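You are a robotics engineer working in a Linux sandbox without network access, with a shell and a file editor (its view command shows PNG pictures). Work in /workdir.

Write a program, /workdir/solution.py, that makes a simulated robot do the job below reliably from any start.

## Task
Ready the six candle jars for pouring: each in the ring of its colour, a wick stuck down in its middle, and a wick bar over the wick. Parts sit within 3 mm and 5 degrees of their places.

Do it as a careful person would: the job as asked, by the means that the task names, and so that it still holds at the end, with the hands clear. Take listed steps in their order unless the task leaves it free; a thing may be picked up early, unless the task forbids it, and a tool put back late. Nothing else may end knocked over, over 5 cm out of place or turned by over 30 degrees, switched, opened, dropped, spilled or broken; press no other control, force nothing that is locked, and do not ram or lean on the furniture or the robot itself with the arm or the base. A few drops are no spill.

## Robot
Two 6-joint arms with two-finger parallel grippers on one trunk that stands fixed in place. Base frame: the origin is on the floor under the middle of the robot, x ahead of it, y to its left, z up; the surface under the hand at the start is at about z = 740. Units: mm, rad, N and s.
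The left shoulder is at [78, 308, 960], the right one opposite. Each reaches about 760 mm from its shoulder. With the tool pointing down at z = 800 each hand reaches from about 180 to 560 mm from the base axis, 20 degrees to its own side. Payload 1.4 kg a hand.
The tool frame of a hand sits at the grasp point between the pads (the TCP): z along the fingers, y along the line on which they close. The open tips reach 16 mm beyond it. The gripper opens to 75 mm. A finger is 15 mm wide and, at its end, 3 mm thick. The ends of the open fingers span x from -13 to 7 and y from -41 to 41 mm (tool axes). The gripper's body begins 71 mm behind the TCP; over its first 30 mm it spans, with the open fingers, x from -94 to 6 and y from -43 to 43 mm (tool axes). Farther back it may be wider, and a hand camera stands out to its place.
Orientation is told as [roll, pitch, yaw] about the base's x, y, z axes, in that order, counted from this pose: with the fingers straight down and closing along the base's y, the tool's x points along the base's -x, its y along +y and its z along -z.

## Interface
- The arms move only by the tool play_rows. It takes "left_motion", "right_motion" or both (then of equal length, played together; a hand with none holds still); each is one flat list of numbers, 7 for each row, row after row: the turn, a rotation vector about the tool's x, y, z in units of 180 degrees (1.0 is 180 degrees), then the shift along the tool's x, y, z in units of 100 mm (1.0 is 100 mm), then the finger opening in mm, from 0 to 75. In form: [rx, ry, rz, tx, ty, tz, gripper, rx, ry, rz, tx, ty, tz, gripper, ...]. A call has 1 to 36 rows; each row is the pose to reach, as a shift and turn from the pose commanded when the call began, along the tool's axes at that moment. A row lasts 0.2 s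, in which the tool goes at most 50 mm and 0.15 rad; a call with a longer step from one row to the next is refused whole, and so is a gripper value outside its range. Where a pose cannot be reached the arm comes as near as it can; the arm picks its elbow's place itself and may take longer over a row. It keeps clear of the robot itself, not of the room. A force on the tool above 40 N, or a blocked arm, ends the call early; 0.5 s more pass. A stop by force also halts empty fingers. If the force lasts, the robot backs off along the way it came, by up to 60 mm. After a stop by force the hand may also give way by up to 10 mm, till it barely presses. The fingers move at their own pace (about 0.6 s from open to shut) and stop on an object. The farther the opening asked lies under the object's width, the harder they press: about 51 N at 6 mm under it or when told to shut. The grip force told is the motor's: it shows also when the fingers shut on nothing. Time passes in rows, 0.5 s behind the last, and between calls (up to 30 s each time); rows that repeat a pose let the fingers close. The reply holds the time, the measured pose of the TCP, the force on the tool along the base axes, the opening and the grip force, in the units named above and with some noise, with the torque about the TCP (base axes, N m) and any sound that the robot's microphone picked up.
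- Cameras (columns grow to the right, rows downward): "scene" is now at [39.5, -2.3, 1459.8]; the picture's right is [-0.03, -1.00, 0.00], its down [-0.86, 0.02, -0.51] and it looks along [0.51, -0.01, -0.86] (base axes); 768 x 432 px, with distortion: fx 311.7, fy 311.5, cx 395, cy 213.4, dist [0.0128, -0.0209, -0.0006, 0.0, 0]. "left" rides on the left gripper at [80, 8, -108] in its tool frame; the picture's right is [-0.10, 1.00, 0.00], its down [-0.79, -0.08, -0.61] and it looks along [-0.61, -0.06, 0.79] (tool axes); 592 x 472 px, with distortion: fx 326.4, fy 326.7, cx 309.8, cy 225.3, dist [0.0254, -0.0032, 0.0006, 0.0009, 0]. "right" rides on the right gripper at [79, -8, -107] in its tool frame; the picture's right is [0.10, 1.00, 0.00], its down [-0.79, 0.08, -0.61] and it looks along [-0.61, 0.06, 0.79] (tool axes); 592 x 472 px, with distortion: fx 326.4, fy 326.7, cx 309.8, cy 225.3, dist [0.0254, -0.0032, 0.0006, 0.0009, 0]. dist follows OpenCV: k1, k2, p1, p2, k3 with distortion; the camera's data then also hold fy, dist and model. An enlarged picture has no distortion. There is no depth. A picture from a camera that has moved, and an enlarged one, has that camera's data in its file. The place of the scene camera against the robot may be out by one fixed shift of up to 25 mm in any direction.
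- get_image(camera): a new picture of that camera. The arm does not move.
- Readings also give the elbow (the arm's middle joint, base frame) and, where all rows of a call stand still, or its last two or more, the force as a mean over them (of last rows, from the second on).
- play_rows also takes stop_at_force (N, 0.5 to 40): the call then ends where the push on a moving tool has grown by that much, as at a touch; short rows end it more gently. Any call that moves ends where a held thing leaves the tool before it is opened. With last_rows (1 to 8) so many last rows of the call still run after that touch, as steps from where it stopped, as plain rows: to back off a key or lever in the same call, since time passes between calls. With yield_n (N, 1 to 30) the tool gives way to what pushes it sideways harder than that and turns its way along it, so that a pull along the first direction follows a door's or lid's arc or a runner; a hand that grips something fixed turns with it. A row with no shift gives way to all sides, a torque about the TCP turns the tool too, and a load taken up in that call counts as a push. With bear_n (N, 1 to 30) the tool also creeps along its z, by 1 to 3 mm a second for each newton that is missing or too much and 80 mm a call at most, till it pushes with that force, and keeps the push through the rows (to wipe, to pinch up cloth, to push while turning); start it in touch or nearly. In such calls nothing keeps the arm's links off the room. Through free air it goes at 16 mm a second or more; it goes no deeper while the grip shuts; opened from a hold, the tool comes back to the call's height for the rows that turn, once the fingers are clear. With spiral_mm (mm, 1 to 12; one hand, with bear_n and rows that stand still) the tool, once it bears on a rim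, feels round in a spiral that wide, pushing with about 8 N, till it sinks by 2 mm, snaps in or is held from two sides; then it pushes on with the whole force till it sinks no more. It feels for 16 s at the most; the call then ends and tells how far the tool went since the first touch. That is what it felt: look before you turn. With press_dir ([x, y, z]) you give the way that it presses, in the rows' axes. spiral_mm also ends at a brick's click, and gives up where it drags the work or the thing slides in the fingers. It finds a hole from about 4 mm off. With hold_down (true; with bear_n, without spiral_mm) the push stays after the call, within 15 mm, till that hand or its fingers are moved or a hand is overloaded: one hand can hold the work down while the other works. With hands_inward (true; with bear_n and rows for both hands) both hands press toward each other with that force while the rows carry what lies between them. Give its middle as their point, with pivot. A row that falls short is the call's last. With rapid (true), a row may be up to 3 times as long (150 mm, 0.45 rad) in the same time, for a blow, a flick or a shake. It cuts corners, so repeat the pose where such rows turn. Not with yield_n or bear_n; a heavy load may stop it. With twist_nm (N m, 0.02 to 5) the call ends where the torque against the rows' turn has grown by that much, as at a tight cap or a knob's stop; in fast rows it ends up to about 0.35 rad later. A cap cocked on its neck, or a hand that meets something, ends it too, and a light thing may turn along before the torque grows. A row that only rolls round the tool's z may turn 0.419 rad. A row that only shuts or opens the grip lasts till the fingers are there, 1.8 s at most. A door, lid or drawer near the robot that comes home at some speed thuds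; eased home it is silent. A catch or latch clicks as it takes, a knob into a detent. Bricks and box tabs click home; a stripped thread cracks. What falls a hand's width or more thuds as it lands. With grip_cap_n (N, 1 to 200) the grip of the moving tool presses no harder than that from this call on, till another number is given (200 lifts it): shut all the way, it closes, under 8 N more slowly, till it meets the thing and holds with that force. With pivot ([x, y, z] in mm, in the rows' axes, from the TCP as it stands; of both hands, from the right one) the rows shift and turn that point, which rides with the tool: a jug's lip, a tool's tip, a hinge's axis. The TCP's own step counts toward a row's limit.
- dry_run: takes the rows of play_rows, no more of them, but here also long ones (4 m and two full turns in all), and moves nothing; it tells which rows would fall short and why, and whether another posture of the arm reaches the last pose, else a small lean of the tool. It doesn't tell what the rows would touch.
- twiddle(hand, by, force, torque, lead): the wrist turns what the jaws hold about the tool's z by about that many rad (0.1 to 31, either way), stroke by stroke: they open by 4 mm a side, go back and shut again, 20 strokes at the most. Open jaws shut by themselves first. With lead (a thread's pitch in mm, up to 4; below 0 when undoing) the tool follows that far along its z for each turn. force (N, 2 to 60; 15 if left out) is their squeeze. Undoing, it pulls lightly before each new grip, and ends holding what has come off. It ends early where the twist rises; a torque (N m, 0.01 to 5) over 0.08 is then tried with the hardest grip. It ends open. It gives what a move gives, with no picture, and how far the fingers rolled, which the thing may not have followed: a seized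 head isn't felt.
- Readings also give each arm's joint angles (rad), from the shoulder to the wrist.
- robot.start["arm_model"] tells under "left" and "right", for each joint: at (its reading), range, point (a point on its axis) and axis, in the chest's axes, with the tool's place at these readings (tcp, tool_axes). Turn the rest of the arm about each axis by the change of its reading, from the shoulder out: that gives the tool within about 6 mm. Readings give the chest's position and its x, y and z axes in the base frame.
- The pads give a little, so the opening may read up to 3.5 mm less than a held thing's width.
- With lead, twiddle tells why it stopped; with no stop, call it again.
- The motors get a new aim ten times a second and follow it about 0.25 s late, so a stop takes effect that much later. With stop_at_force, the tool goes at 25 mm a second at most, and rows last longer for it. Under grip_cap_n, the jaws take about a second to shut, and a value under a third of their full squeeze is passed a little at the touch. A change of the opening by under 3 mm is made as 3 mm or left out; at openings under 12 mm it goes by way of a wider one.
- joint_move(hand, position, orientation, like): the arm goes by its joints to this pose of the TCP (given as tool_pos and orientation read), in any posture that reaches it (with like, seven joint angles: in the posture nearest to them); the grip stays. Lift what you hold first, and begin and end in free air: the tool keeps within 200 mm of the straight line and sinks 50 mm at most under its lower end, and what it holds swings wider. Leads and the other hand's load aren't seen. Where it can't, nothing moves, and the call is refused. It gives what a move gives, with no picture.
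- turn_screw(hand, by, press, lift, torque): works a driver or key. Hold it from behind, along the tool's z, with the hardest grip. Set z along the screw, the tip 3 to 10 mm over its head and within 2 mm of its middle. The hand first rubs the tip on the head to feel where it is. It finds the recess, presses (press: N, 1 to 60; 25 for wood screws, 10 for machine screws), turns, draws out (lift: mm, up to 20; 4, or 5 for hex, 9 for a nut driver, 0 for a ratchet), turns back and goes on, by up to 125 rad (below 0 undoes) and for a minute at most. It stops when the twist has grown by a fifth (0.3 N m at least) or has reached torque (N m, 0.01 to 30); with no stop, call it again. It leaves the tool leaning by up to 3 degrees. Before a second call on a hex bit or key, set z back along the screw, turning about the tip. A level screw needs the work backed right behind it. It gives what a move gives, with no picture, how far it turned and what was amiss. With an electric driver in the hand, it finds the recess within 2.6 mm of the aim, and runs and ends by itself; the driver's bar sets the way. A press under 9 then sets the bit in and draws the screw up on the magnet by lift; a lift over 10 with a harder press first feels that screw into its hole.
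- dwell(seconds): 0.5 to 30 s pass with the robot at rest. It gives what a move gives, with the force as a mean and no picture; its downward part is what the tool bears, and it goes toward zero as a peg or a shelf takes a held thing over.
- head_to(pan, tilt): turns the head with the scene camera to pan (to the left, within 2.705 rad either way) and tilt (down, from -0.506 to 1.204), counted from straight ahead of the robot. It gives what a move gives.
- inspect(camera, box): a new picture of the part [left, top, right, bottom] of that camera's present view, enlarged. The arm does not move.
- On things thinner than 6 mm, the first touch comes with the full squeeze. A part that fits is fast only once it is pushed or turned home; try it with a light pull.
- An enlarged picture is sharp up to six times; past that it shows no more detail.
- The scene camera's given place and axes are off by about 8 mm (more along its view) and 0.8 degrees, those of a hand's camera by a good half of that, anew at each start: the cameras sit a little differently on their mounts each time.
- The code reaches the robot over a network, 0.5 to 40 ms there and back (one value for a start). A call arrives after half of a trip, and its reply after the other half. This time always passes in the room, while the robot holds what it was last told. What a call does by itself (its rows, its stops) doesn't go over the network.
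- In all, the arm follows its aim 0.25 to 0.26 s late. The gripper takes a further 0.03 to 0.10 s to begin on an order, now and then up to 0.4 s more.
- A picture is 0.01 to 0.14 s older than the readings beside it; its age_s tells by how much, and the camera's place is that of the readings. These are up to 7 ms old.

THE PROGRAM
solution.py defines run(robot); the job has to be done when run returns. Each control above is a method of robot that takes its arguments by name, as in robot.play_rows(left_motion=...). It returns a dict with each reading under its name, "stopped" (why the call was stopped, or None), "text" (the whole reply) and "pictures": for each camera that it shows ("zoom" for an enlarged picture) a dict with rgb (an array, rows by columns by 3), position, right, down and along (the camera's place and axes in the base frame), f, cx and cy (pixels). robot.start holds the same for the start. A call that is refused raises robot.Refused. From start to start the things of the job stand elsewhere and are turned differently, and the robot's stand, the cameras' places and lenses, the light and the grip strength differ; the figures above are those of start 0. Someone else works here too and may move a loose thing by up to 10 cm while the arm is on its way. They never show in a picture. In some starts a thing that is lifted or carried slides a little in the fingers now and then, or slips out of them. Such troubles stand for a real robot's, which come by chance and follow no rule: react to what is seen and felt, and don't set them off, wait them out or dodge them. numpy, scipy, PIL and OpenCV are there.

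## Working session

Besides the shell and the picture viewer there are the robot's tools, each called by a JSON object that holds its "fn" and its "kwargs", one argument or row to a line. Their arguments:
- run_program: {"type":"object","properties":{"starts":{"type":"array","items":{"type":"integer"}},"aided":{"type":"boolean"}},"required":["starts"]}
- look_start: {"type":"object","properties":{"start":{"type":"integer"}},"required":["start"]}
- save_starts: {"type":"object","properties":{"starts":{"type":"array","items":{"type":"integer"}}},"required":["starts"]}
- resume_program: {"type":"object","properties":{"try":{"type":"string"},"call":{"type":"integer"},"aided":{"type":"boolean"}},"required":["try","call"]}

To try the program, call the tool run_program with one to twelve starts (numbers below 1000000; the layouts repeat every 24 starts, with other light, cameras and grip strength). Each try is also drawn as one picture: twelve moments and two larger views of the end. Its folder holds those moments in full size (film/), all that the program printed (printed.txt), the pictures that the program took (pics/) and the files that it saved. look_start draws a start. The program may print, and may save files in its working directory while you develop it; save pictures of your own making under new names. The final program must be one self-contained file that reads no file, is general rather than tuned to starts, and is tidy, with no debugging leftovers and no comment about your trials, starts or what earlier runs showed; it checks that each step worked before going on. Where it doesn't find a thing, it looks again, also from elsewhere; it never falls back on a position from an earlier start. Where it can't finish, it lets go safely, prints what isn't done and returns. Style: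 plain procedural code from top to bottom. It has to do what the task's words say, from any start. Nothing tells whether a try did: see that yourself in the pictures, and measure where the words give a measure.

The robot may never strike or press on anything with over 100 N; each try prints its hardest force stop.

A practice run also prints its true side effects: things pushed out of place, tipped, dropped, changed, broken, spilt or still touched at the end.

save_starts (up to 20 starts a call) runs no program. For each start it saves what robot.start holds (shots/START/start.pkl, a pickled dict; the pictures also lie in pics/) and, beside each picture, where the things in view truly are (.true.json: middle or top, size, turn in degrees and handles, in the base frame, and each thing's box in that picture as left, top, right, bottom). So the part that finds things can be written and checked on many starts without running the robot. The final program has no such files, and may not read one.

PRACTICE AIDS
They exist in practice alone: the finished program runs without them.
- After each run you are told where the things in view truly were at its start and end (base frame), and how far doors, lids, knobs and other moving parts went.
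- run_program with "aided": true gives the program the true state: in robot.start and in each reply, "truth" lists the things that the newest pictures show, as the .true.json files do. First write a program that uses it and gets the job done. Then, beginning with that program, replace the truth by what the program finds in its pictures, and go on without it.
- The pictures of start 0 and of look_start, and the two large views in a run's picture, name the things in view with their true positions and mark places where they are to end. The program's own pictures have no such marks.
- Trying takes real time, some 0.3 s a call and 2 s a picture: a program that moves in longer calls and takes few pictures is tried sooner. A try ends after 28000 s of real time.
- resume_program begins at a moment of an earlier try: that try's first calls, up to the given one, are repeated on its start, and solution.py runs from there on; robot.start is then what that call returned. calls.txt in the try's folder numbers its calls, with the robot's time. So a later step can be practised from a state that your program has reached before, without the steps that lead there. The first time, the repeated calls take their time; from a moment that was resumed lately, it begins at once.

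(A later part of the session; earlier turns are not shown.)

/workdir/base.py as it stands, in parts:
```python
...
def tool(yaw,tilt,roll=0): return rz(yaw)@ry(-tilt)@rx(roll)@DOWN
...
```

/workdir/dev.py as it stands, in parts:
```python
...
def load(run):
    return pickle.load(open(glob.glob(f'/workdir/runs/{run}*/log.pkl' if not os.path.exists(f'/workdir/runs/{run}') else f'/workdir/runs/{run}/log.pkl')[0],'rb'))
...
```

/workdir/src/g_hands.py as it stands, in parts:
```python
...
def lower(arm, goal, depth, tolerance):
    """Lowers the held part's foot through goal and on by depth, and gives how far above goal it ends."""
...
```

```bash
cd /workdir; cat > t85.py <<'E'
from dev import *
import re
np.set_printoptions(precision=1,suppress=True,linewidth=220,sign=' ',floatmode='fixed')
words=Counter()
for f in sorted(glob.glob('runs/052_start*/log.pkl')):
    L=pickle.load(open(f,'rb')); hb=None; line=None
    for i,e in enumerate(L):
        if e[0]=='play':
            for l in e[8]['text'].split('\n'):
                if 'sound' in l.lower() or 'click' in l.lower() or 'hear' in l.lower(): words[l[:80]]+=1
        if e[0]=='look': tr=e[7]; tool=e[5]
        if e[0]!='note': continue
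        v=e[3]
        if e[1]=='at wick': aw=v
        if e[1]=='held back': hb=v[0]
        if e[1]=='PRESSED' and v[1]==13:
            near=[(t['name'][-4:],t['centre'][2],t['tilt']) for t in tr if np.linalg.norm(t['centre'][:2]-tool[:2,3])<45]
            line=(f[14:16],'miss',aw[0],'roll %.2f'%v[5],'drift',v[4][:2],'hb',hb[:2] if v[6] else '-','dq',v[12],'rel',v[8],near)
        if e[1]=='RESULT' and line: print('S' if v[1] else 'FAIL',*line); line=None
print(words)
E
python3 t85.py
```

```text
FAIL 0/ miss [ 0.7  0.3  1.7] roll -0.13 drift [-0.7  0.6] hb - dq [ 1.6  4.3  2.4  4.7 -4.1  2.1] rel [ -8.8   0.5 -18.6] [(' jar', 782.0, 0)]
S 1/ miss [ 1.2 -0.2  1.7] roll 0.02 drift [-0.2  0.2] hb - dq [ -1.2  15.5 -11.0  16.1  -7.1   1.0] rel [ -6.0   1.1 -12.2] [('wick', 802.0, 0), (' jar', 782.0, 0)]
S 1/ miss [ 0.6  0.1  0.6] roll 0.08 drift [ 0.1 -0.5] hb - dq [-0.4  7.5  3.7  4.5 -6.1  2.0] rel [ -5.6   1.2 -10.5] [('wick', 802.0, 0), (' jar', 782.0, 0)]
S 1/ miss [ 1.5 -0.1  1.0] roll -0.01 drift [-0.5  0.2] hb [-0.4  0.4] dq [-0.1  8.1  3.0  6.4 -7.0  0.0] rel [ 1.2  0.5 -0.6] [('wick', 802.0, 0), (' jar', 782.0, 0)]
S 1/ miss [ 1.5 -0.0  2.6] roll 0.12 drift [-0.9  0.4] hb [-0.7  0.2] dq [ 0.6  7.3  4.0  3.8 -7.4  0.1] rel [-0.9  0.8 -0.3] [('wick', 802.0, 0), (' jar', 782.0, 0)]
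S 10 miss [ 1.1 -0.2  3.1] roll -0.01 drift [-0.1 -0.5] hb - dq [-0.6  4.1  3.2  4.1  1.8  0.1] rel [-2.3 -0.0 -3.3] [('wick', 802.0, 0), (' jar', 782.0, 0)]
S 10 miss [ 0.9  0.0  2.6] roll -0.14 drift [-0.0  0.1] hb - dq [-0.9  5.1  2.9  4.9  1.0  2.0] rel [ -8.5  -0.6 -15.5] [('wick', 802.0, 0), (' jar', 782.0, 0)]
S 10 miss [ 0.4 -0.3  2.1] roll -0.09 drift [-0.0 -0.1] hb [ 0.2 -0.2] dq [-2.0  6.8 -0.6  8.5  0.7  0.1] rel [-0.3 -0.0  1.0] [('wick', 802.0, 0), (' jar', 782.0, 0)]
S 10 miss [ 1.2 -0.1  2.7] roll -0.19 drift [-0.0  0.1] hb [-0.1  0.3] dq [ 0.9  4.6  3.3  4.5  0.3 -0.1] rel [-1.8  0.0 -0.6] [('wick', 802.0, 0), (' jar', 782.0, 0)]
S 11 miss [ 0.3 -0.1  1.6] roll 0.03 drift [-0.4 -0.3] hb - dq [ 3.3  9.6  3.1  7.0  7.4 -2.1] rel [-5.1 -1.3 -4.7] [(' jar', 782.0, 0), ('wick', 802.0, 0)]
S 11 miss [ 1.5  0.1  3.2] roll 0.05 drift [-0.6 -0.5] hb [-0.3 -0.3] dq [ 2.0  9.4  3.3  7.5  9.0 -1.0] rel [-2.8 -0.8 -0.9] [(' jar', 782.0, 0), ('wick', 802.0, 0)]
S 11 miss [ 1.2 -0.2  2.3] roll -0.03 drift [-0.9 -0.5] hb - dq [ 2.3 10.6  1.6  9.3  8.4 -3.1] rel [-3.2 -0.4 -4.7] [(' jar', 782.0, 0), ('wick', 802.0, 0)]
S 11 miss [ 1.4 -0.4  3.1] roll -0.00 drift [-0.8 -0.2] hb [-0.0 -0.3] dq [ 2.1  9.2  3.6  7.4  8.0 -2.0] rel [-1.3 -1.2  0.9] [(' jar', 782.0, 0), ('wick', 802.0, 0)]
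S 19 miss [ 0.6  0.1  1.4] roll 0.06 drift [-1.7 -0.2] hb - dq [-2.0  6.1  6.5  8.0 -1.0 -0.0] rel [-0.5  0.1 -6.6] [('wick', 802.0, 0), (' jar', 782.0, 0)]
S 19 miss [-0.2 -0.4 -0.4] roll 0.03 drift [-0.1  0.3] hb [-0.1  0.5] dq [ 0.4  8.6 -1.2  9.5 -1.5  0.1] rel [-1.1  0.3  1.3] [('wick', 802.0, 0), (' jar', 782.0, 0)]
S 19 miss [ 0.8 -0.5  2.6] roll 0.02 drift [-0.4  0.4] hb - dq [ 1.3  5.8  5.3  1.9 -2.2 -1.9] rel [-2.2  0.2 -1.8] [('wick', 802.0, 0), (' jar', 782.0, 0)]
S 19 miss [ 1.3 -0.2  2.2] roll 0.04 drift [-0.2  0.2] hb [-0.3  0.1] dq [ 0.1  8.8  0.0  9.1 -2.0 -0.0] rel [-1.1  0.3 -0.3] [('wick', 802.0, 0), (' jar', 782.0, 0)]
S 3/ miss [ 0.3 -0.4  2.6] roll 0.19 drift [-0.3  0.9] hb [-0.2  0.8] dq [ 0.5  1.7  9.2 -0.6  3.5 -1.9] rel [ 2.1 -0.2  2.3] [('wick', 802.0, 0), (' jar', 782.0, 0)]
S 3/ miss [-1.1  0.3 -2.2] roll -0.09 drift [-0.0  0.1] hb - dq [ 1.6  6.0  3.0  3.4  0.9 -2.0] rel [ 0.1  0.7 -1.1] [('wick', 802.0, 0), (' jar', 782.0, 0)]
FAIL 3/ miss [-0.7  0.5 -1.5] roll 0.00 drift [-0.2 -0.7] hb [-0.1 -0.3] dq [ 0.3  5.7  1.6  4.7  2.1 -2.0] rel [ 1.9 -0.4  2.2] [('wick', 802.0, 0), (' jar', 782.0, 0)]
FAIL 3/ miss [ 0.1 -0.7  0.0] roll -0.24 drift [-0.0  0.0] hb - dq [-2.9 10.2 -7.2 11.7  5.7  0.1] rel [-1.6 -0.7 -6.1] [('wick', 802.0, 0), (' jar', 782.0, 0)]
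S 5/ miss [ 1.4 -0.3  2.7] roll 0.00 drift [-0.4  0.4] hb - dq [-1.0  6.7 -0.4 10.2  2.3 -1.1] rel [ -8.4   0.4 -21.0] [('wick', 802.0, 0), (' jar', 782.0, 0)]
S 5/ miss [ 1.3  0.0  1.6] roll -0.02 drift [-0.4  0.6] hb [-0.2  0.5] dq [-0.2  6.4 -0.3 11.5  2.5 -1.1] rel [-0.3 -0.1  1.7] [('wick', 802.0, 0), (' jar', 782.0, 0)]
S 5/ miss [ 0.5  0.5 -0.0] roll 0.07 drift [ 0.1  0.1] hb [ 0.1  0.1] dq [-0.4  4.2  3.7  6.1  1.9 -2.0] rel [-0.8  0.0  0.5] [('wick', 802.0, 0), (' jar', 782.0, 0)]
S 5/ miss [-0.5 -0.0  1.9] roll -0.11 drift [ 0.0 -0.1] hb - dq [ 0.4  3.6  6.0  2.6  0.1 -2.0] rel [-2.0 -0.0 -0.1] [('wick', 802.0, 0), (' jar', 782.0, 0)]
S 6/ miss [ 0.6  0.1  2.4] roll -0.08 drift [-0.0  0.3] hb - dq [ 0.7  2.3  6.0  1.4  0.2 -1.1] rel [-1.8  0.3 -3.8] [(' jar', 782.0, 0), ('wick', 802.0, 0)]
S 6/ miss [ 2.8  0.1  2.2] roll -0.01 drift [-0.7 -0.1] hb - dq [-1.8  2.6  4.2  4.9  2.1 -2.0] rel [-0.4 -0.1 -3.1] [(' jar', 782.0, 0), ('wick', 802.0, 0)]
S 6/ miss [ 0.9 -0.0  1.6] roll -0.10 drift [-0.2 -0.1] hb [-0.4 -0.1] dq [-0.9  3.4  3.2  5.0  0.7  0.1] rel [ 0.3 -0.0  0.2] [(' jar', 782.0, 0), ('wick', 802.0, 0)]
S 6/ miss [-0.1  0.3  0.9] roll 0.14 drift [ 0.3 -0.3] hb [ 0.4 -0.3] dq [-0.3  4.8 -0.6  6.4 -0.1 -1.0] rel [ 0.1  0.0  0.1] [(' jar', 782.0, 0), ('wick', 802.0, 0)]
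S 7/ miss [ 1.3  0.1  1.7] roll 0.07 drift [-0.9 -0.1] hb [-0.6 -0.1] dq [-0.6  8.4  5.5  4.6 -1.9  2.0] rel [-0.6  0.0  1.3] [(' jar', 782.0, 0), ('wick', 802.0, 0)]
S 7/ miss [ 0.1 -0.2  2.7] roll 0.14 drift [-0.5  0.5] hb - dq [ 0.3 10.9  2.4  7.0 -0.6  2.1] rel [ -6.7  -0.1 -11.9] [(' jar', 782.0, 0), ('wick', 802.0, 0)]
S 7/ miss [-0.4 -0.4  1.4] roll -0.02 drift [-0.6  0.6] hb - dq [ 0.7  8.6  4.4  5.6 -0.4  0.1] rel [ -6.1  -0.1 -10.3] [(' jar', 782.0, 0), ('wick', 802.0, 0)]
S 7/ miss [ 0.0 -0.1  2.9] roll 0.07 drift [ 0.1  0.1] hb [ 0.2 -0.3] dq [-0.3  9.3  5.5  3.0 -0.1  2.0] rel [-0.9  0.2  0.0] [(' jar', 782.0, 0), ('wick', 802.0, 0)]
S 8/ miss [ 0.8  0.1  0.0] roll 0.18 drift [-0.1  0.0] hb - dq [-0.0  2.2 -0.7  5.8  2.0 -2.0] rel [-2.6 -0.1 -7.2] [('wick', 802.0, 0), (' jar', 782.0, 0)]
S 8/ miss [ 0.6  0.3  1.5] roll 0.19 drift [-0.3 -0.1] hb - dq [-1.8 -1.3  5.8 -0.7  3.1 -2.0] rel [ 0.1 -0.4 -4.5] [('wick', 802.0, 0), (' jar', 782.0, 0)]
S 8/ miss [ 1.5  0.4  0.9] roll 0.10 drift [-0.4  0.1] hb [ 0.0 -0.2] dq [ 0.5  0.6  2.2  3.8  1.2 -2.1] rel [-1.4 -0.1 -1.5] [('wick', 802.0, 0), (' jar', 782.0, 0)]
S 8/ miss [ 0.3  0.4  0.6] roll 0.02 drift [ 0.0 -0.3] hb [-0.0 -0.2] dq [ 0.8  1.4  0.8  4.2  2.3 -4.1] rel [-0.5 -0.3 -0.3] [('wick', 802.0, 0), (' jar', 782.0, 0)]
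Counter()
```

```bash
cd /workdir && ls && wc -l src/*.py && cat src/a_geom.py src/d_arm.py
```

```text
_resume.py
acc.py
an1.py
an2.py
an3.py
base.py
bond.py
build.py
cals.pkl
dev.py
devrun.py
devtools.py
ed.py
exp1.py
exp10.py
exp11.py
exp12.py
exp13.py
exp14.py
exp15.py
exp16.py
exp16h.py
exp17.py
exp17h.py
exp18.py
exp19.py
exp19h.py
exp2.py
exp20.py
exp21.py
exp22.py
exp22a.py
exp23.py
exp24.py
exp25.py
exp26.py
exp27.py
exp27h.py
exp3.py
exp4.py
exp5.py
exp6.py
exp7.py
exp8.py
exp9.py
firsts.pkl
kin.py
lint.py
mont.py
p1.py
p2.py
p3.py
pics
rows048.pkl
rows049.pkl
runs
shots
solution.py
src
src_019
src_020
src_022
src_046
src_048
src_049
start0
state.py
summ.py
t0.py
t1.py
t10.py
t11.py
t12.py
t13.py
t14.py
t15.py
t16.py
t17.py
t18.py
t19.py
t2.py
t20.py
t21.py
t22.py
t23.py
t24.py
t25.py
t26.py
t27.py
t28.py
t29.py
t3.py
t30.py
t31.py
t32.py
t33.py
t34.py
t35.py
t36.py
t37.py
t38.py
t39.py
t4.py
t40.py
t41.py
t42.py
t43.py
t44.py
t45.py
t46.py
t47.py
t48.py
t49.py
t5.py
t50.py
t51.py
t52.py
t53.py
t54.py
t55.py
t56.py
t57.py
t58.py
t59.py
t6.py
t60.py
t61.py
t62.py
t63.py
t64.py
t65.py
t66.py
t67.py
t68.py
t69.py
t7.py
t70.py
t71.py
t72.py
t73.py
t74.py
t75.py
t76.py
t77.py
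t78.py
t79.py
t8.py
t80.py
t81.py
t82.py
t83.py
t84.py
t85.py
t9.py
tools.py
v
   168 src/a_geom.py
   166 src/b_shapes.py
   172 src/c_vision.py
   299 src/d_arm.py
   422 src/e_scene.py
   364 src/f_plan.py
   418 src/g_hands.py
   166 src/h_job.py
  2175 total
"""Ready six candle jars: jars into their rings, wicks into the jars, bars over the wicks.

Units are mm, rad and N. A pose is a 4 x 4 matrix. The world is the robot's base frame, tied to
the ring board: both arms and the scene camera are calibrated against its rings.
"""
from collections import Counter
from functools import lru_cache
from itertools import combinations, product
from types import SimpleNamespace

import cv2
import numpy as np
from scipy.optimize import least_squares
from scipy.spatial import ConvexHull
from scipy.spatial.transform import Rotation

# ---------------------------------------------------------------- geometry

DEG = np.pi / 180
EZ = np.array([0.0, 0.0, 1.0])


def rx(a):
    c, s = np.cos(a), np.sin(a)
    return np.array([[1, 0, 0], [0, c, -s], [0, s, c]])


def ry(a):
    c, s = np.cos(a), np.sin(a)
    return np.array([[c, 0, s], [0, 1, 0], [-s, 0, c]])


def rz(a):
    c, s = np.cos(a), np.sin(a)
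    return np.array([[c, -s, 0], [s, c, 0], [0, 0, 1]])


def rot(vector):
    return cv2.Rodrigues(np.asarray(vector, float))[0]


def rotvec(R):
    return Rotation.from_matrix(R).as_rotvec()


def pose(p=(0, 0, 0), R=np.eye(3)):
    T = np.eye(4)
    T[:3, :3], T[:3, 3] = R, p
    return T


def inv(T):
    return pose(-T[:3, :3].T @ T[:3, 3], T[:3, :3].T)


def apply(T, points):
    return np.asarray(points) @ T[:3, :3].T + T[:3, 3]


def nudged(T, step):
    """T shifted by step[:3] and turned about its own origin by step[3:], both in outer axes."""
    return pose(T[:3, 3] + step[:3], rot(step[3:]) @ T[:3, :3])


def shifted(T, shift):
    return pose(T[:3, 3] + shift, T[:3, :3])


def step_to(A, B):
    """The step for which nudged(A, step) is B."""
    return np.r_[B[:3, 3] - A[:3, 3], rotvec(B[:3, :3] @ A[:3, :3].T)]


def unit(v):
    return v / (np.linalg.norm(v, axis=-1, keepdims=True) + 1e-12)


def wrap(angle, period=2 * np.pi):
    return (angle + period / 2) % period - period / 2


def heading(v):
    return np.arctan2(v[1], v[0])


def lean(T):
    """Angle between a thing's own z and the vertical."""
    return np.arccos(np.clip(T[2, 2], -1, 1))


def upright(T):
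    return pose(T[:3, 3], rz(heading(T[:3, 0])))


# ---------------------------------------------------------------- the arm's kinematics
# Joints: yaw, shoulder, elbow, wrist pitch, wrist swing, roll. With all at 0 the tool points down.

SIDE = {"left": 1, "right": -1}
DOWN = np.diag([-1.0, 1.0, -1.0])
UPPER_ARM, FOREARM, WRIST = 264.0, np.array([245.0, 0, 60]), 74.0
TO_TCP = np.array([-44, 0, -166.3])
STRAIGHT = -np.arctan2(FOREARM[0], FOREARM[2])
Q_MIN = np.array([-2.5, -1.5, STRAIGHT + 0.12, -3.05, -1.48, -2.01])
Q_MAX = np.array([2.5, 2.0, 1.42, -0.07, 1.48, 2.01])


def shoulder(hand):
    return np.array([60.0, 300.0 * SIDE[hand], 960.0])


def chain(hand, q):
    """The tool's pose, and a point on and the direction of each joint's axis."""
    R0 = rz(q[0])
    R1 = R0 @ ry(q[1])
    R2 = R1 @ ry(q[2])
    R3 = R2 @ ry(q[3])
    R4 = R3 @ rx(q[4])
    R5 = R4 @ rz(q[5])
    points = np.cumsum([shoulder(hand), 20 * R0[:, 0], UPPER_ARM * R1[:, 2], R2 @ FOREARM,
                        -WRIST * R3[:, 2], np.zeros(3)], axis=0)
    axes = np.array([EZ, R0[:, 1], R0[:, 1], R0[:, 1], R3[:, 0], R4[:, 2]])
    return pose(points[5] + R5 @ TO_TCP, R5 @ DOWN), points, axes


def forward(hand, q):
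    return chain(hand, q)[0]


def inverse(hand, T):
    """Joint angles for a tool pose; out of reach, the elbow comes out straight."""
    R = T[:3, :3] @ DOWN
    w = T[:3, 3] - R @ TO_TCP - shoulder(hand)
    yaw = heading(w)
    M = rz(-yaw) @ R
    pitch = np.arctan2(M[0, 2], M[2, 2])
    r = np.hypot(w[0], w[1]) - 20 + WRIST * np.sin(pitch)
    z = w[2] + WRIST * np.cos(pitch)
    fore = np.linalg.norm(FOREARM)
    bend = np.arccos(np.clip((r * r + z * z - UPPER_ARM ** 2 - fore ** 2) / (2 * UPPER_ARM * fore), -1, 1))
    lift = np.arctan2(r, z) - np.arctan2(fore * np.sin(bend), UPPER_ARM + fore * np.cos(bend))
    elbow = bend + STRAIGHT
    return np.array([yaw, lift, elbow, pitch - lift - elbow, -np.arcsin(np.clip(M[1, 2], -1, 1)),
                     np.arctan2(M[1, 0], M[1, 1])])


def elbow_bend(q):
    return q[..., 2] - STRAIGHT


def within_limits(q, margin=0.0):
    return bool(np.all(q > Q_MIN + margin) and np.all(q < Q_MAX - margin))


def tool_axes(yaw, tilt, roll=0.0):
    """Fingers tilted from straight down toward the heading yaw, the camera on the low side."""
    return rz(yaw) @ rx(roll) @ ry(-tilt) @ DOWN


def gravity_torque(hand, q):
    """What the arm's own weight loads each joint with, in N m."""
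    T, points, axes = chain(hand, q)
    centres = np.vstack([(points[1:4] + points[2:5]) / 2, points[4], apply(T, [-40, 0, -100])])
    mass = np.array([1.47, 0.98, 0.47, 0.4, 0.6])
    carried = np.arange(1, 6) >= np.arange(6)[:, None]
    lever = ((centres - points[:, None]) * (mass * carried)[..., None]).sum(1)
    return -9.81e-3 * (axes[:, 0] * lever[:, 1] - axes[:, 1] * lever[:, 0])


# ---------------------------------------------------------------- the arms
# An arm's calibration holds, in this order: shift and turn of its base, five joint offsets,
# four joints' sag for each N m, shift and turn of its camera.

USUAL_CALIBRATION = np.r_[np.zeros(4), -0.8 * DEG, np.zeros(6), 0.4e-3, 1.0e-3, 6e-3, 23e-3, np.zeros(6)]
CALIBRATION_SCATTER = np.r_[25, 25, 8, 0.5 * DEG, 0.7 * DEG, [1.2 * DEG] * 3, [3 * DEG] * 3,
                            0.4e-3, 0.7e-3, 4e-3, 10e-3, 4, 4, 8, [0.35 * DEG] * 3]
YAW_PLAY = 0.15 * DEG
FRICTION = np.array([4, 14, 9, 6, 7, 6]) * 1e-3  # how far a sliding joint trails its command
JITTER = np.array([3, 4, 5, 3.5, 2.3, 2.5]) * 1e-3  # how far from its mark a joint comes to rest
USUAL_BIAS = np.array([0, 1, -4, 1, 0, 0]) * 1e-3  # command less reading at which a joint bears no friction
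STIFFNESS = np.array([80, 80, 80, 10, 10, 10.0])  # N m / rad
OPEN = 75.0
TCP, CAMERA = np.zeros(3), np.array([80.0, 0, -107])


class Trouble(Exception):
    """A step did not work out; the scene has to be looked at anew."""


def make_arm(robot, hand):
    arm = SimpleNamespace(robot=robot, hand=hand, calibration=USUAL_CALIBRATION.copy(), sightings=[], slack=0.0,
                          aside=0.0, q=None, command=None, grip=OPEN, bias=None, hold=None, load=0.0)
    take_readings(arm, robot.start)
    return arm


def take_readings(arm, reply):
    """The joint angles are told coarsely; the finely told place of the tool sharpens them."""
    a, side = reply[arm.hand + "_joint angles"], SIDE[arm.hand]
    q = np.array([-side * a[0], a[1], a[3] - np.pi / 2, a[4] - np.pi / 2, side * (a[5] - np.pi / 2), side * a[6]])
    T, origins, axes = chain(arm.hand, q)
    q += np.linalg.pinv(np.cross(axes, T[:3, 3] - origins).T) @ (reply[arm.hand + "_tool_pos"] - T[:3, 3])
    if arm.q is not None:
        arm.slack = np.clip(arm.slack + q[0] - arm.q[0], -YAW_PLAY, YAW_PLAY)
    arm.q, arm.width, arm.force = q, reply[arm.hand + "_width"], np.array(reply[arm.hand + "_wrist_force"])


def joint_errors(hand, q, calibration, slack):
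    return np.r_[-slack, calibration[6:11]] + np.r_[0, calibration[11:15], 0] * gravity_torque(hand, q)


def base_error(hand, calibration):
    return nudged(pose(shoulder(hand)), calibration[:6]) @ pose(-shoulder(hand))


def true_pose(hand, q, calibration, slack):
    return base_error(hand, calibration) @ forward(hand, q + joint_errors(hand, q, calibration, slack))


def tool_pose(arm, q=None):
    """Where the tool truly is at these readings, or now."""
    return true_pose(arm.hand, arm.q if q is None else q, arm.calibration, arm.slack)


def joints_for(arm, T):
    """The readings at which the tool truly is at T."""
    q = inverse(arm.hand, inv(base_error(arm.hand, arm.calibration)) @ T)
    return q - joint_errors(arm.hand, q, arm.calibration, arm.slack) if q[2] > STRAIGHT else np.r_[q[:2], -np.pi, q[3:]]


def nearest_joints(arm, T):
    """The readings for T or, if that lies too far out, for the first pose in reach on the way to the shoulder."""
    q = joints_for(arm, T)
    while q[2] < Q_MIN[2] + 0.08:
        T = shifted(T, 2 * unit(shoulder(arm.hand) - T[:3, 3]))
        q = joints_for(arm, T)
    return q


def lead_for(arm, q, point, force):
    """How far the soft joints must be commanded ahead for a point of the tool to push upward with a force."""
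    T, origins, axes = chain(arm.hand, q)
    return force * np.cross(axes, apply(T, point) - origins)[:, 2] / 1000 / STIFFNESS


def synchronise(arm):
    """Rows count from the last command; this makes that command known by going to where the arm is."""
    arm.command, arm.bias = np.clip(arm.q, Q_MIN + [0, 0, 0.1, 0, 0, 0], Q_MAX), USUAL_BIAS.copy()
    T = forward(arm.hand, arm.command)
    angles = Rotation.from_matrix(T[:3, :3] @ DOWN).as_euler("xyz")
    try:
        take_readings(arm, arm.robot.joint_move(hand=arm.hand, position=T[:3, 3].tolist(), orientation=angles.tolist()))
    except arm.robot.Refused as refusal:
        print("The %s arm stays as it is: %s" % (arm.hand, refusal))


def play(arm, commands, rapid=False):
    """Plays joint commands, one for each row."""
    commands = np.clip(commands, Q_MIN - 0.02, Q_MAX + 0.02)
    for first in range(0, len(commands), 36):
        start, part, rows = inv(forward(arm.hand, arm.command)), commands[first:first + 36], []
        for q in part:
            T = start @ forward(arm.hand, q)
            rows += [*(rotvec(T[:3, :3]) / np.pi), *(T[:3, 3] / 100), arm.grip]
        try:
            reply = arm.robot.play_rows(rapid=rapid, **{arm.hand + "_motion": [float(v) for v in rows]})
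        except arm.robot.Refused as refusal:
            raise Trouble("a move was refused: %s" % refusal)
        arm.command = part[-1]
        take_readings(arm, reply)
        LOG.append(("play", arm.hand, reply["time_s"], arm.command.copy(), arm.q.copy(), arm.force, arm.width, reply["stopped"], {k:v for k,v in reply.items() if k in ("text","truth")}))  # DEV
        if reply["stopped"] or "out of reach" in reply["text"]:
            synchronise(arm)
            if reply["stopped"] or np.abs(commands[-1] - arm.q).max() > 0.08:
                raise Trouble(reply["stopped"] or "the %s arm fell short" % arm.hand)


def eased(hand, path, pace):
    """Rows along a joint path that start and end softly; pace is the share of the top speed.

    A nearly straight elbow is moved slowly, or else the arm is not where it is read to be for a while.
    """
    path = np.array(path)
    fine = np.vstack([np.linspace(a, b, 6, endpoint=False) for a, b in zip(path, path[1:])] + [path[-1:]])
    poses = [forward(hand, q) for q in fine]
    steps = np.array([step_to(a, b) for a, b in zip(poses, poses[1:])])
    cost = np.maximum(np.linalg.norm(steps[:, :3], axis=1) / 46, np.linalg.norm(steps[:, 3:], axis=1) / 0.138)
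    cost = np.maximum(cost, pace * np.abs(np.diff(12 / np.maximum(elbow_bend(fine), 0.15))))
    along = np.r_[0, np.cumsum(cost + 1e-9)]
    count = int(np.ceil(along[-1] / pace + min(2, 3 * along[-1])))
    speed = np.minimum(1, np.minimum(np.arange(count) + 1, count - np.arange(count)) / 3)
    marks = np.cumsum(speed) / speed.sum() * along[-1]
    return list(np.array([np.interp(marks, along, fine[:, j]) for j in range(6)]).T)


def follow(arm, legs, pace=1.0, free=True):
    """Moves along joint paths. Moving joints are led by their friction, the others are left at ease."""
    rows, command, last, way = [], arm.command, arm.q, np.zeros(6)
    for leg in legs:
        path = [command]
        for q in leg:
            moves = np.abs(q - last) > 1.5e-3
            way, last = np.where(moves, np.sign(q - last), way), np.where(moves, q, last)
            command = q + arm.bias + way * FRICTION + lead_for(arm, q, TCP, arm.load)
            path.append(command)
        rows += eased(arm.hand, path, pace)
    play(arm, rows)
    if free:
        arm.bias += np.abs(way) * np.clip(0.35 * (last - arm.q), -4e-3, 4e-3)


def straight(arm, A, B):
    """Joint path along the straight line between two tool poses."""
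    step = step_to(A, B)
    count = int(max(np.linalg.norm(step[:3]) / 15, np.linalg.norm(step[3:]) / 0.15)) + 1
    return [nearest_joints(arm, nudged(A, step * (k + 1) / count)) for k in range(count)]


def set_grip(arm, width):
    arm.grip = float(width)
    play(arm, [arm.command] * 2)


def point_rates(arm, point):
    """How a point that rides with the tool moves for each joint's turn, one column a joint."""
    T, origins, axes = chain(arm.hand, arm.q + joint_errors(arm.hand, arm.q, arm.calibration, arm.slack))
    return base_error(arm.hand, arm.calibration)[:3, :3] @ np.cross(axes, apply(T, point) - origins).T


def aim(arm, point, goal, tolerance, level=np.inf, tries=8):
    """Sets the wrist so that a point will meet its goal when the arm sinks by its shoulder alone.

    The line on which the fingers close is made level to within the given angle. The joints stick and
    slip, so as few as need be are moved, and each try ends a little off by chance; the first good one is kept.
    """
    joints, arc, bias = (3, 4) if level == np.inf else (3, 4, 5), point_rates(arm, point)[:, 1], arm.bias.copy()
    gauge = np.c_[np.eye(2), -arc[:2] / arc[2]] / tolerance
    for attempt in range(tries + 1):
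        tool, moves = tool_pose(arm), point_rates(arm, point)
        error = np.r_[gauge @ (goal - apply(tool, point)), -tool[2, 1] / level]
        if np.abs(error).max() < 1 + 0.06 * attempt or attempt == tries:
            arm.bias = bias
            return np.abs(error).max()
        rates = np.vstack([gauge @ moves, (point_rates(arm, point + [0, 1, 0]) - moves)[2] / level])
        options = []
        for used in (list(some) for count in (1, 2, 3) for some in combinations(joints, count)):
            change = np.linalg.solve(rates[:, used].T @ rates[:, used] + 200 * np.eye(len(used)), rates[:, used].T @ error)
            miss = np.sum((rates[:, used] @ change - error) ** 2) + np.sum((rates[:, used] * JITTER[used]) ** 2) / 2
            options.append((miss + 200 * change @ change, used, change))
        _, used, change = min(options, key=lambda option: option[0])
        q = arm.q.copy()
        q[used] += np.sign(change) * np.clip(np.abs(change), 3e-3, 0.08)
        follow(arm, [[q]], 0.4)


def sink(arm, point, z, free=False):
    """Lowers a point to a height by the shoulder alone, the steadiest way that the arm can move."""
    q = arm.q.copy()
    q[1] += (z - apply(tool_pose(arm), point)[2]) / point_rates(arm, point)[2, 1]
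    if q[1] > arm.q[1] + 2e-3:
        follow(arm, [[q]], 0.2, free)


def glide(arm, point, goal, free=False):
    """A short straight move of a point, by shoulder and wrist."""
    q, joints = arm.q.copy(), [1, 3, 4]
    q[joints] += np.linalg.solve(point_rates(arm, point)[:, joints], goal - apply(tool_pose(arm), point))
    follow(arm, [[q]], 0.2, free)


def bear_down(arm, point, force):
    """Pushes straight down through a point that rests on something; the joints are to stay where they are."""
    lead = lead_for(arm, arm.q, point, -force)
    pushing = arm.q + arm.bias + lead + np.tanh(lead / FRICTION) * FRICTION * [0, 1, 1, 1, 0, 0]
    play(arm, list(np.linspace(arm.command, pushing, 7)[1:]) + [pushing] * 3)


def relax(arm, rows):
    """Takes the commands back to where the joints are, so that none of them pushes."""
    play(arm, np.linspace(arm.command, arm.q + arm.bias, rows + 1)[1:], rapid=True)


def parked(arm):
    """The posture in which an arm is clear of the table and out of the scene camera's view."""
    return np.array([0.25 * SIDE[arm.hand], -0.38, 0.0, -0.15, 0, 0])


def camera_pose(arm, sighting, calibration):
    mount = sighting.mount @ nudged(pose(), calibration[15:])
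    return true_pose(arm.hand, sighting.q, calibration, sighting.slack) @ mount


def look(arm):
    """A view from the hand's camera, taken once the arm has settled, with the hand itself masked."""
    take_readings(arm, arm.robot.dwell(seconds=0.5))
    reply = arm.robot.get_image(camera=arm.hand)
    picture = reply["pictures"][arm.hand]
    view = make_view(picture)
    view.sighting = SimpleNamespace(q=arm.q, slack=arm.slack, mount=inv(forward(arm.hand, arm.q)) @ view.given)
    view.camera, view.tool = camera_pose(arm, view.sighting, arm.calibration), tool_pose(arm)
    view.masked = cover(view, [apply(view.tool, piece) for piece in hand_pieces(arm.hand, arm.width)[:3]])
    log_view(view, ("look", arm.hand, pack(picture), vars(view.sighting).copy(), view.camera, view.tool, arm.width, reply.get('truth')))  # DEV
    return view


def calibrate(arm, board):
    """Fits the arm's calibration to all its sightings of the board, and gives each one's misfit."""
    def residuals(x):
        calibration = USUAL_CALIBRATION + x * CALIBRATION_SCATTER
        seen = [s.weight @ step_to(board, camera_pose(arm, s, calibration) @ s.board) for s in arm.sightings]
        return np.concatenate(seen + [x])

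    result = least_squares(residuals, (arm.calibration - USUAL_CALIBRATION) / CALIBRATION_SCATTER, max_nfev=6)
    arm.calibration = USUAL_CALIBRATION + result.x * CALIBRATION_SCATTER
    return np.sqrt(np.mean(result.fun[:6 * len(arm.sightings)].reshape(-1, 6) ** 2, axis=1))


def swivel(view, T, shift, turn):
    """The leeway of a thing in a view whose camera may be shifted and turned."""
    spread = leeway(shift, turn)
    spread[:3, 3:] = np.cross(spread[3:, 3:].T, T[:3, 3] - view.camera[:3, 3]).T
    return spread


def board_viewpoints(arm, board, count, seed):
    """Joint angles, as unlike each other as can be, from which the hand's camera sees the board."""
    rng, found = np.random.default_rng(seed), []
    for _ in range(1500):
        target = apply(board, rng.uniform(-1, 1, 3) * [25, 60, 0])
        yaw = heading(target - shoulder(arm.hand)) + rng.uniform(-85, 85) * DEG
        R = tool_axes(yaw, rng.uniform(0, 50) * DEG, rng.uniform(-12, 12) * DEG)
        T = pose(target - R @ (CAMERA + rng.uniform(220, 340) * unit(np.array([-0.3, 0, 1]))), R)
        q = joints_for(arm, T)
        if within_limits(q, 0.12) and elbow_bend(q) > 42 * DEG and 900 < T[2, 3] and T[0, 3] < 600:
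            found.append(q)
    found = np.array(found)
    scaled = (found - found.mean(0)) / found.std(0)
    chosen = [np.argmin((scaled ** 2).sum(1))]
    while len(chosen) < count:
        chosen.append(np.argmax(np.linalg.norm(scaled[:, None] - scaled[chosen], axis=2).min(1)))
    return sorted(found[chosen], key=lambda q: q[5])


def sight_board(arm, board):
    """Adds what the hand's camera sees of the board to the arm's calibration."""
    view = look(arm)
    seen = fit(view, "board", board, swivel(view, board, 8.0, (3 if len(arm.sightings) < 2 else 1.5) * DEG))
    if seen.count > 130 and seen.support > 0.75:
        scatter = np.linalg.inv(seen.information) + np.diag([0.3] * 3 + [0.05 * DEG] * 3) ** 2
        view.sighting.board = inv(view.camera) @ seen.pose
        view.sighting.weight = np.linalg.inv(np.linalg.cholesky(scatter))
        arm.sightings.append(view.sighting)
        calibrate(arm, board)


def calibrate_arm(arm, board):
    """Views the board from many sides, till enough of the sightings agree with each other."""
    for seed in (1, 2, 3):
        for q in board_viewpoints(arm, board, 10, seed):
            follow(arm, [[q]])
            sight_board(arm, board)
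        follow(arm, [[parked(arm)]])
        while arm.sightings and calibrate(arm, board).max() > 2.0:
            del arm.sightings[calibrate(arm, board).argmax()]
        note("calibrated", None, arm.hand, calibrate(arm, board))  # DEV
        if len(arm.sightings) >= 7:
            return
    raise Trouble("the %s hand's camera does not make out the board" % arm.hand)
```

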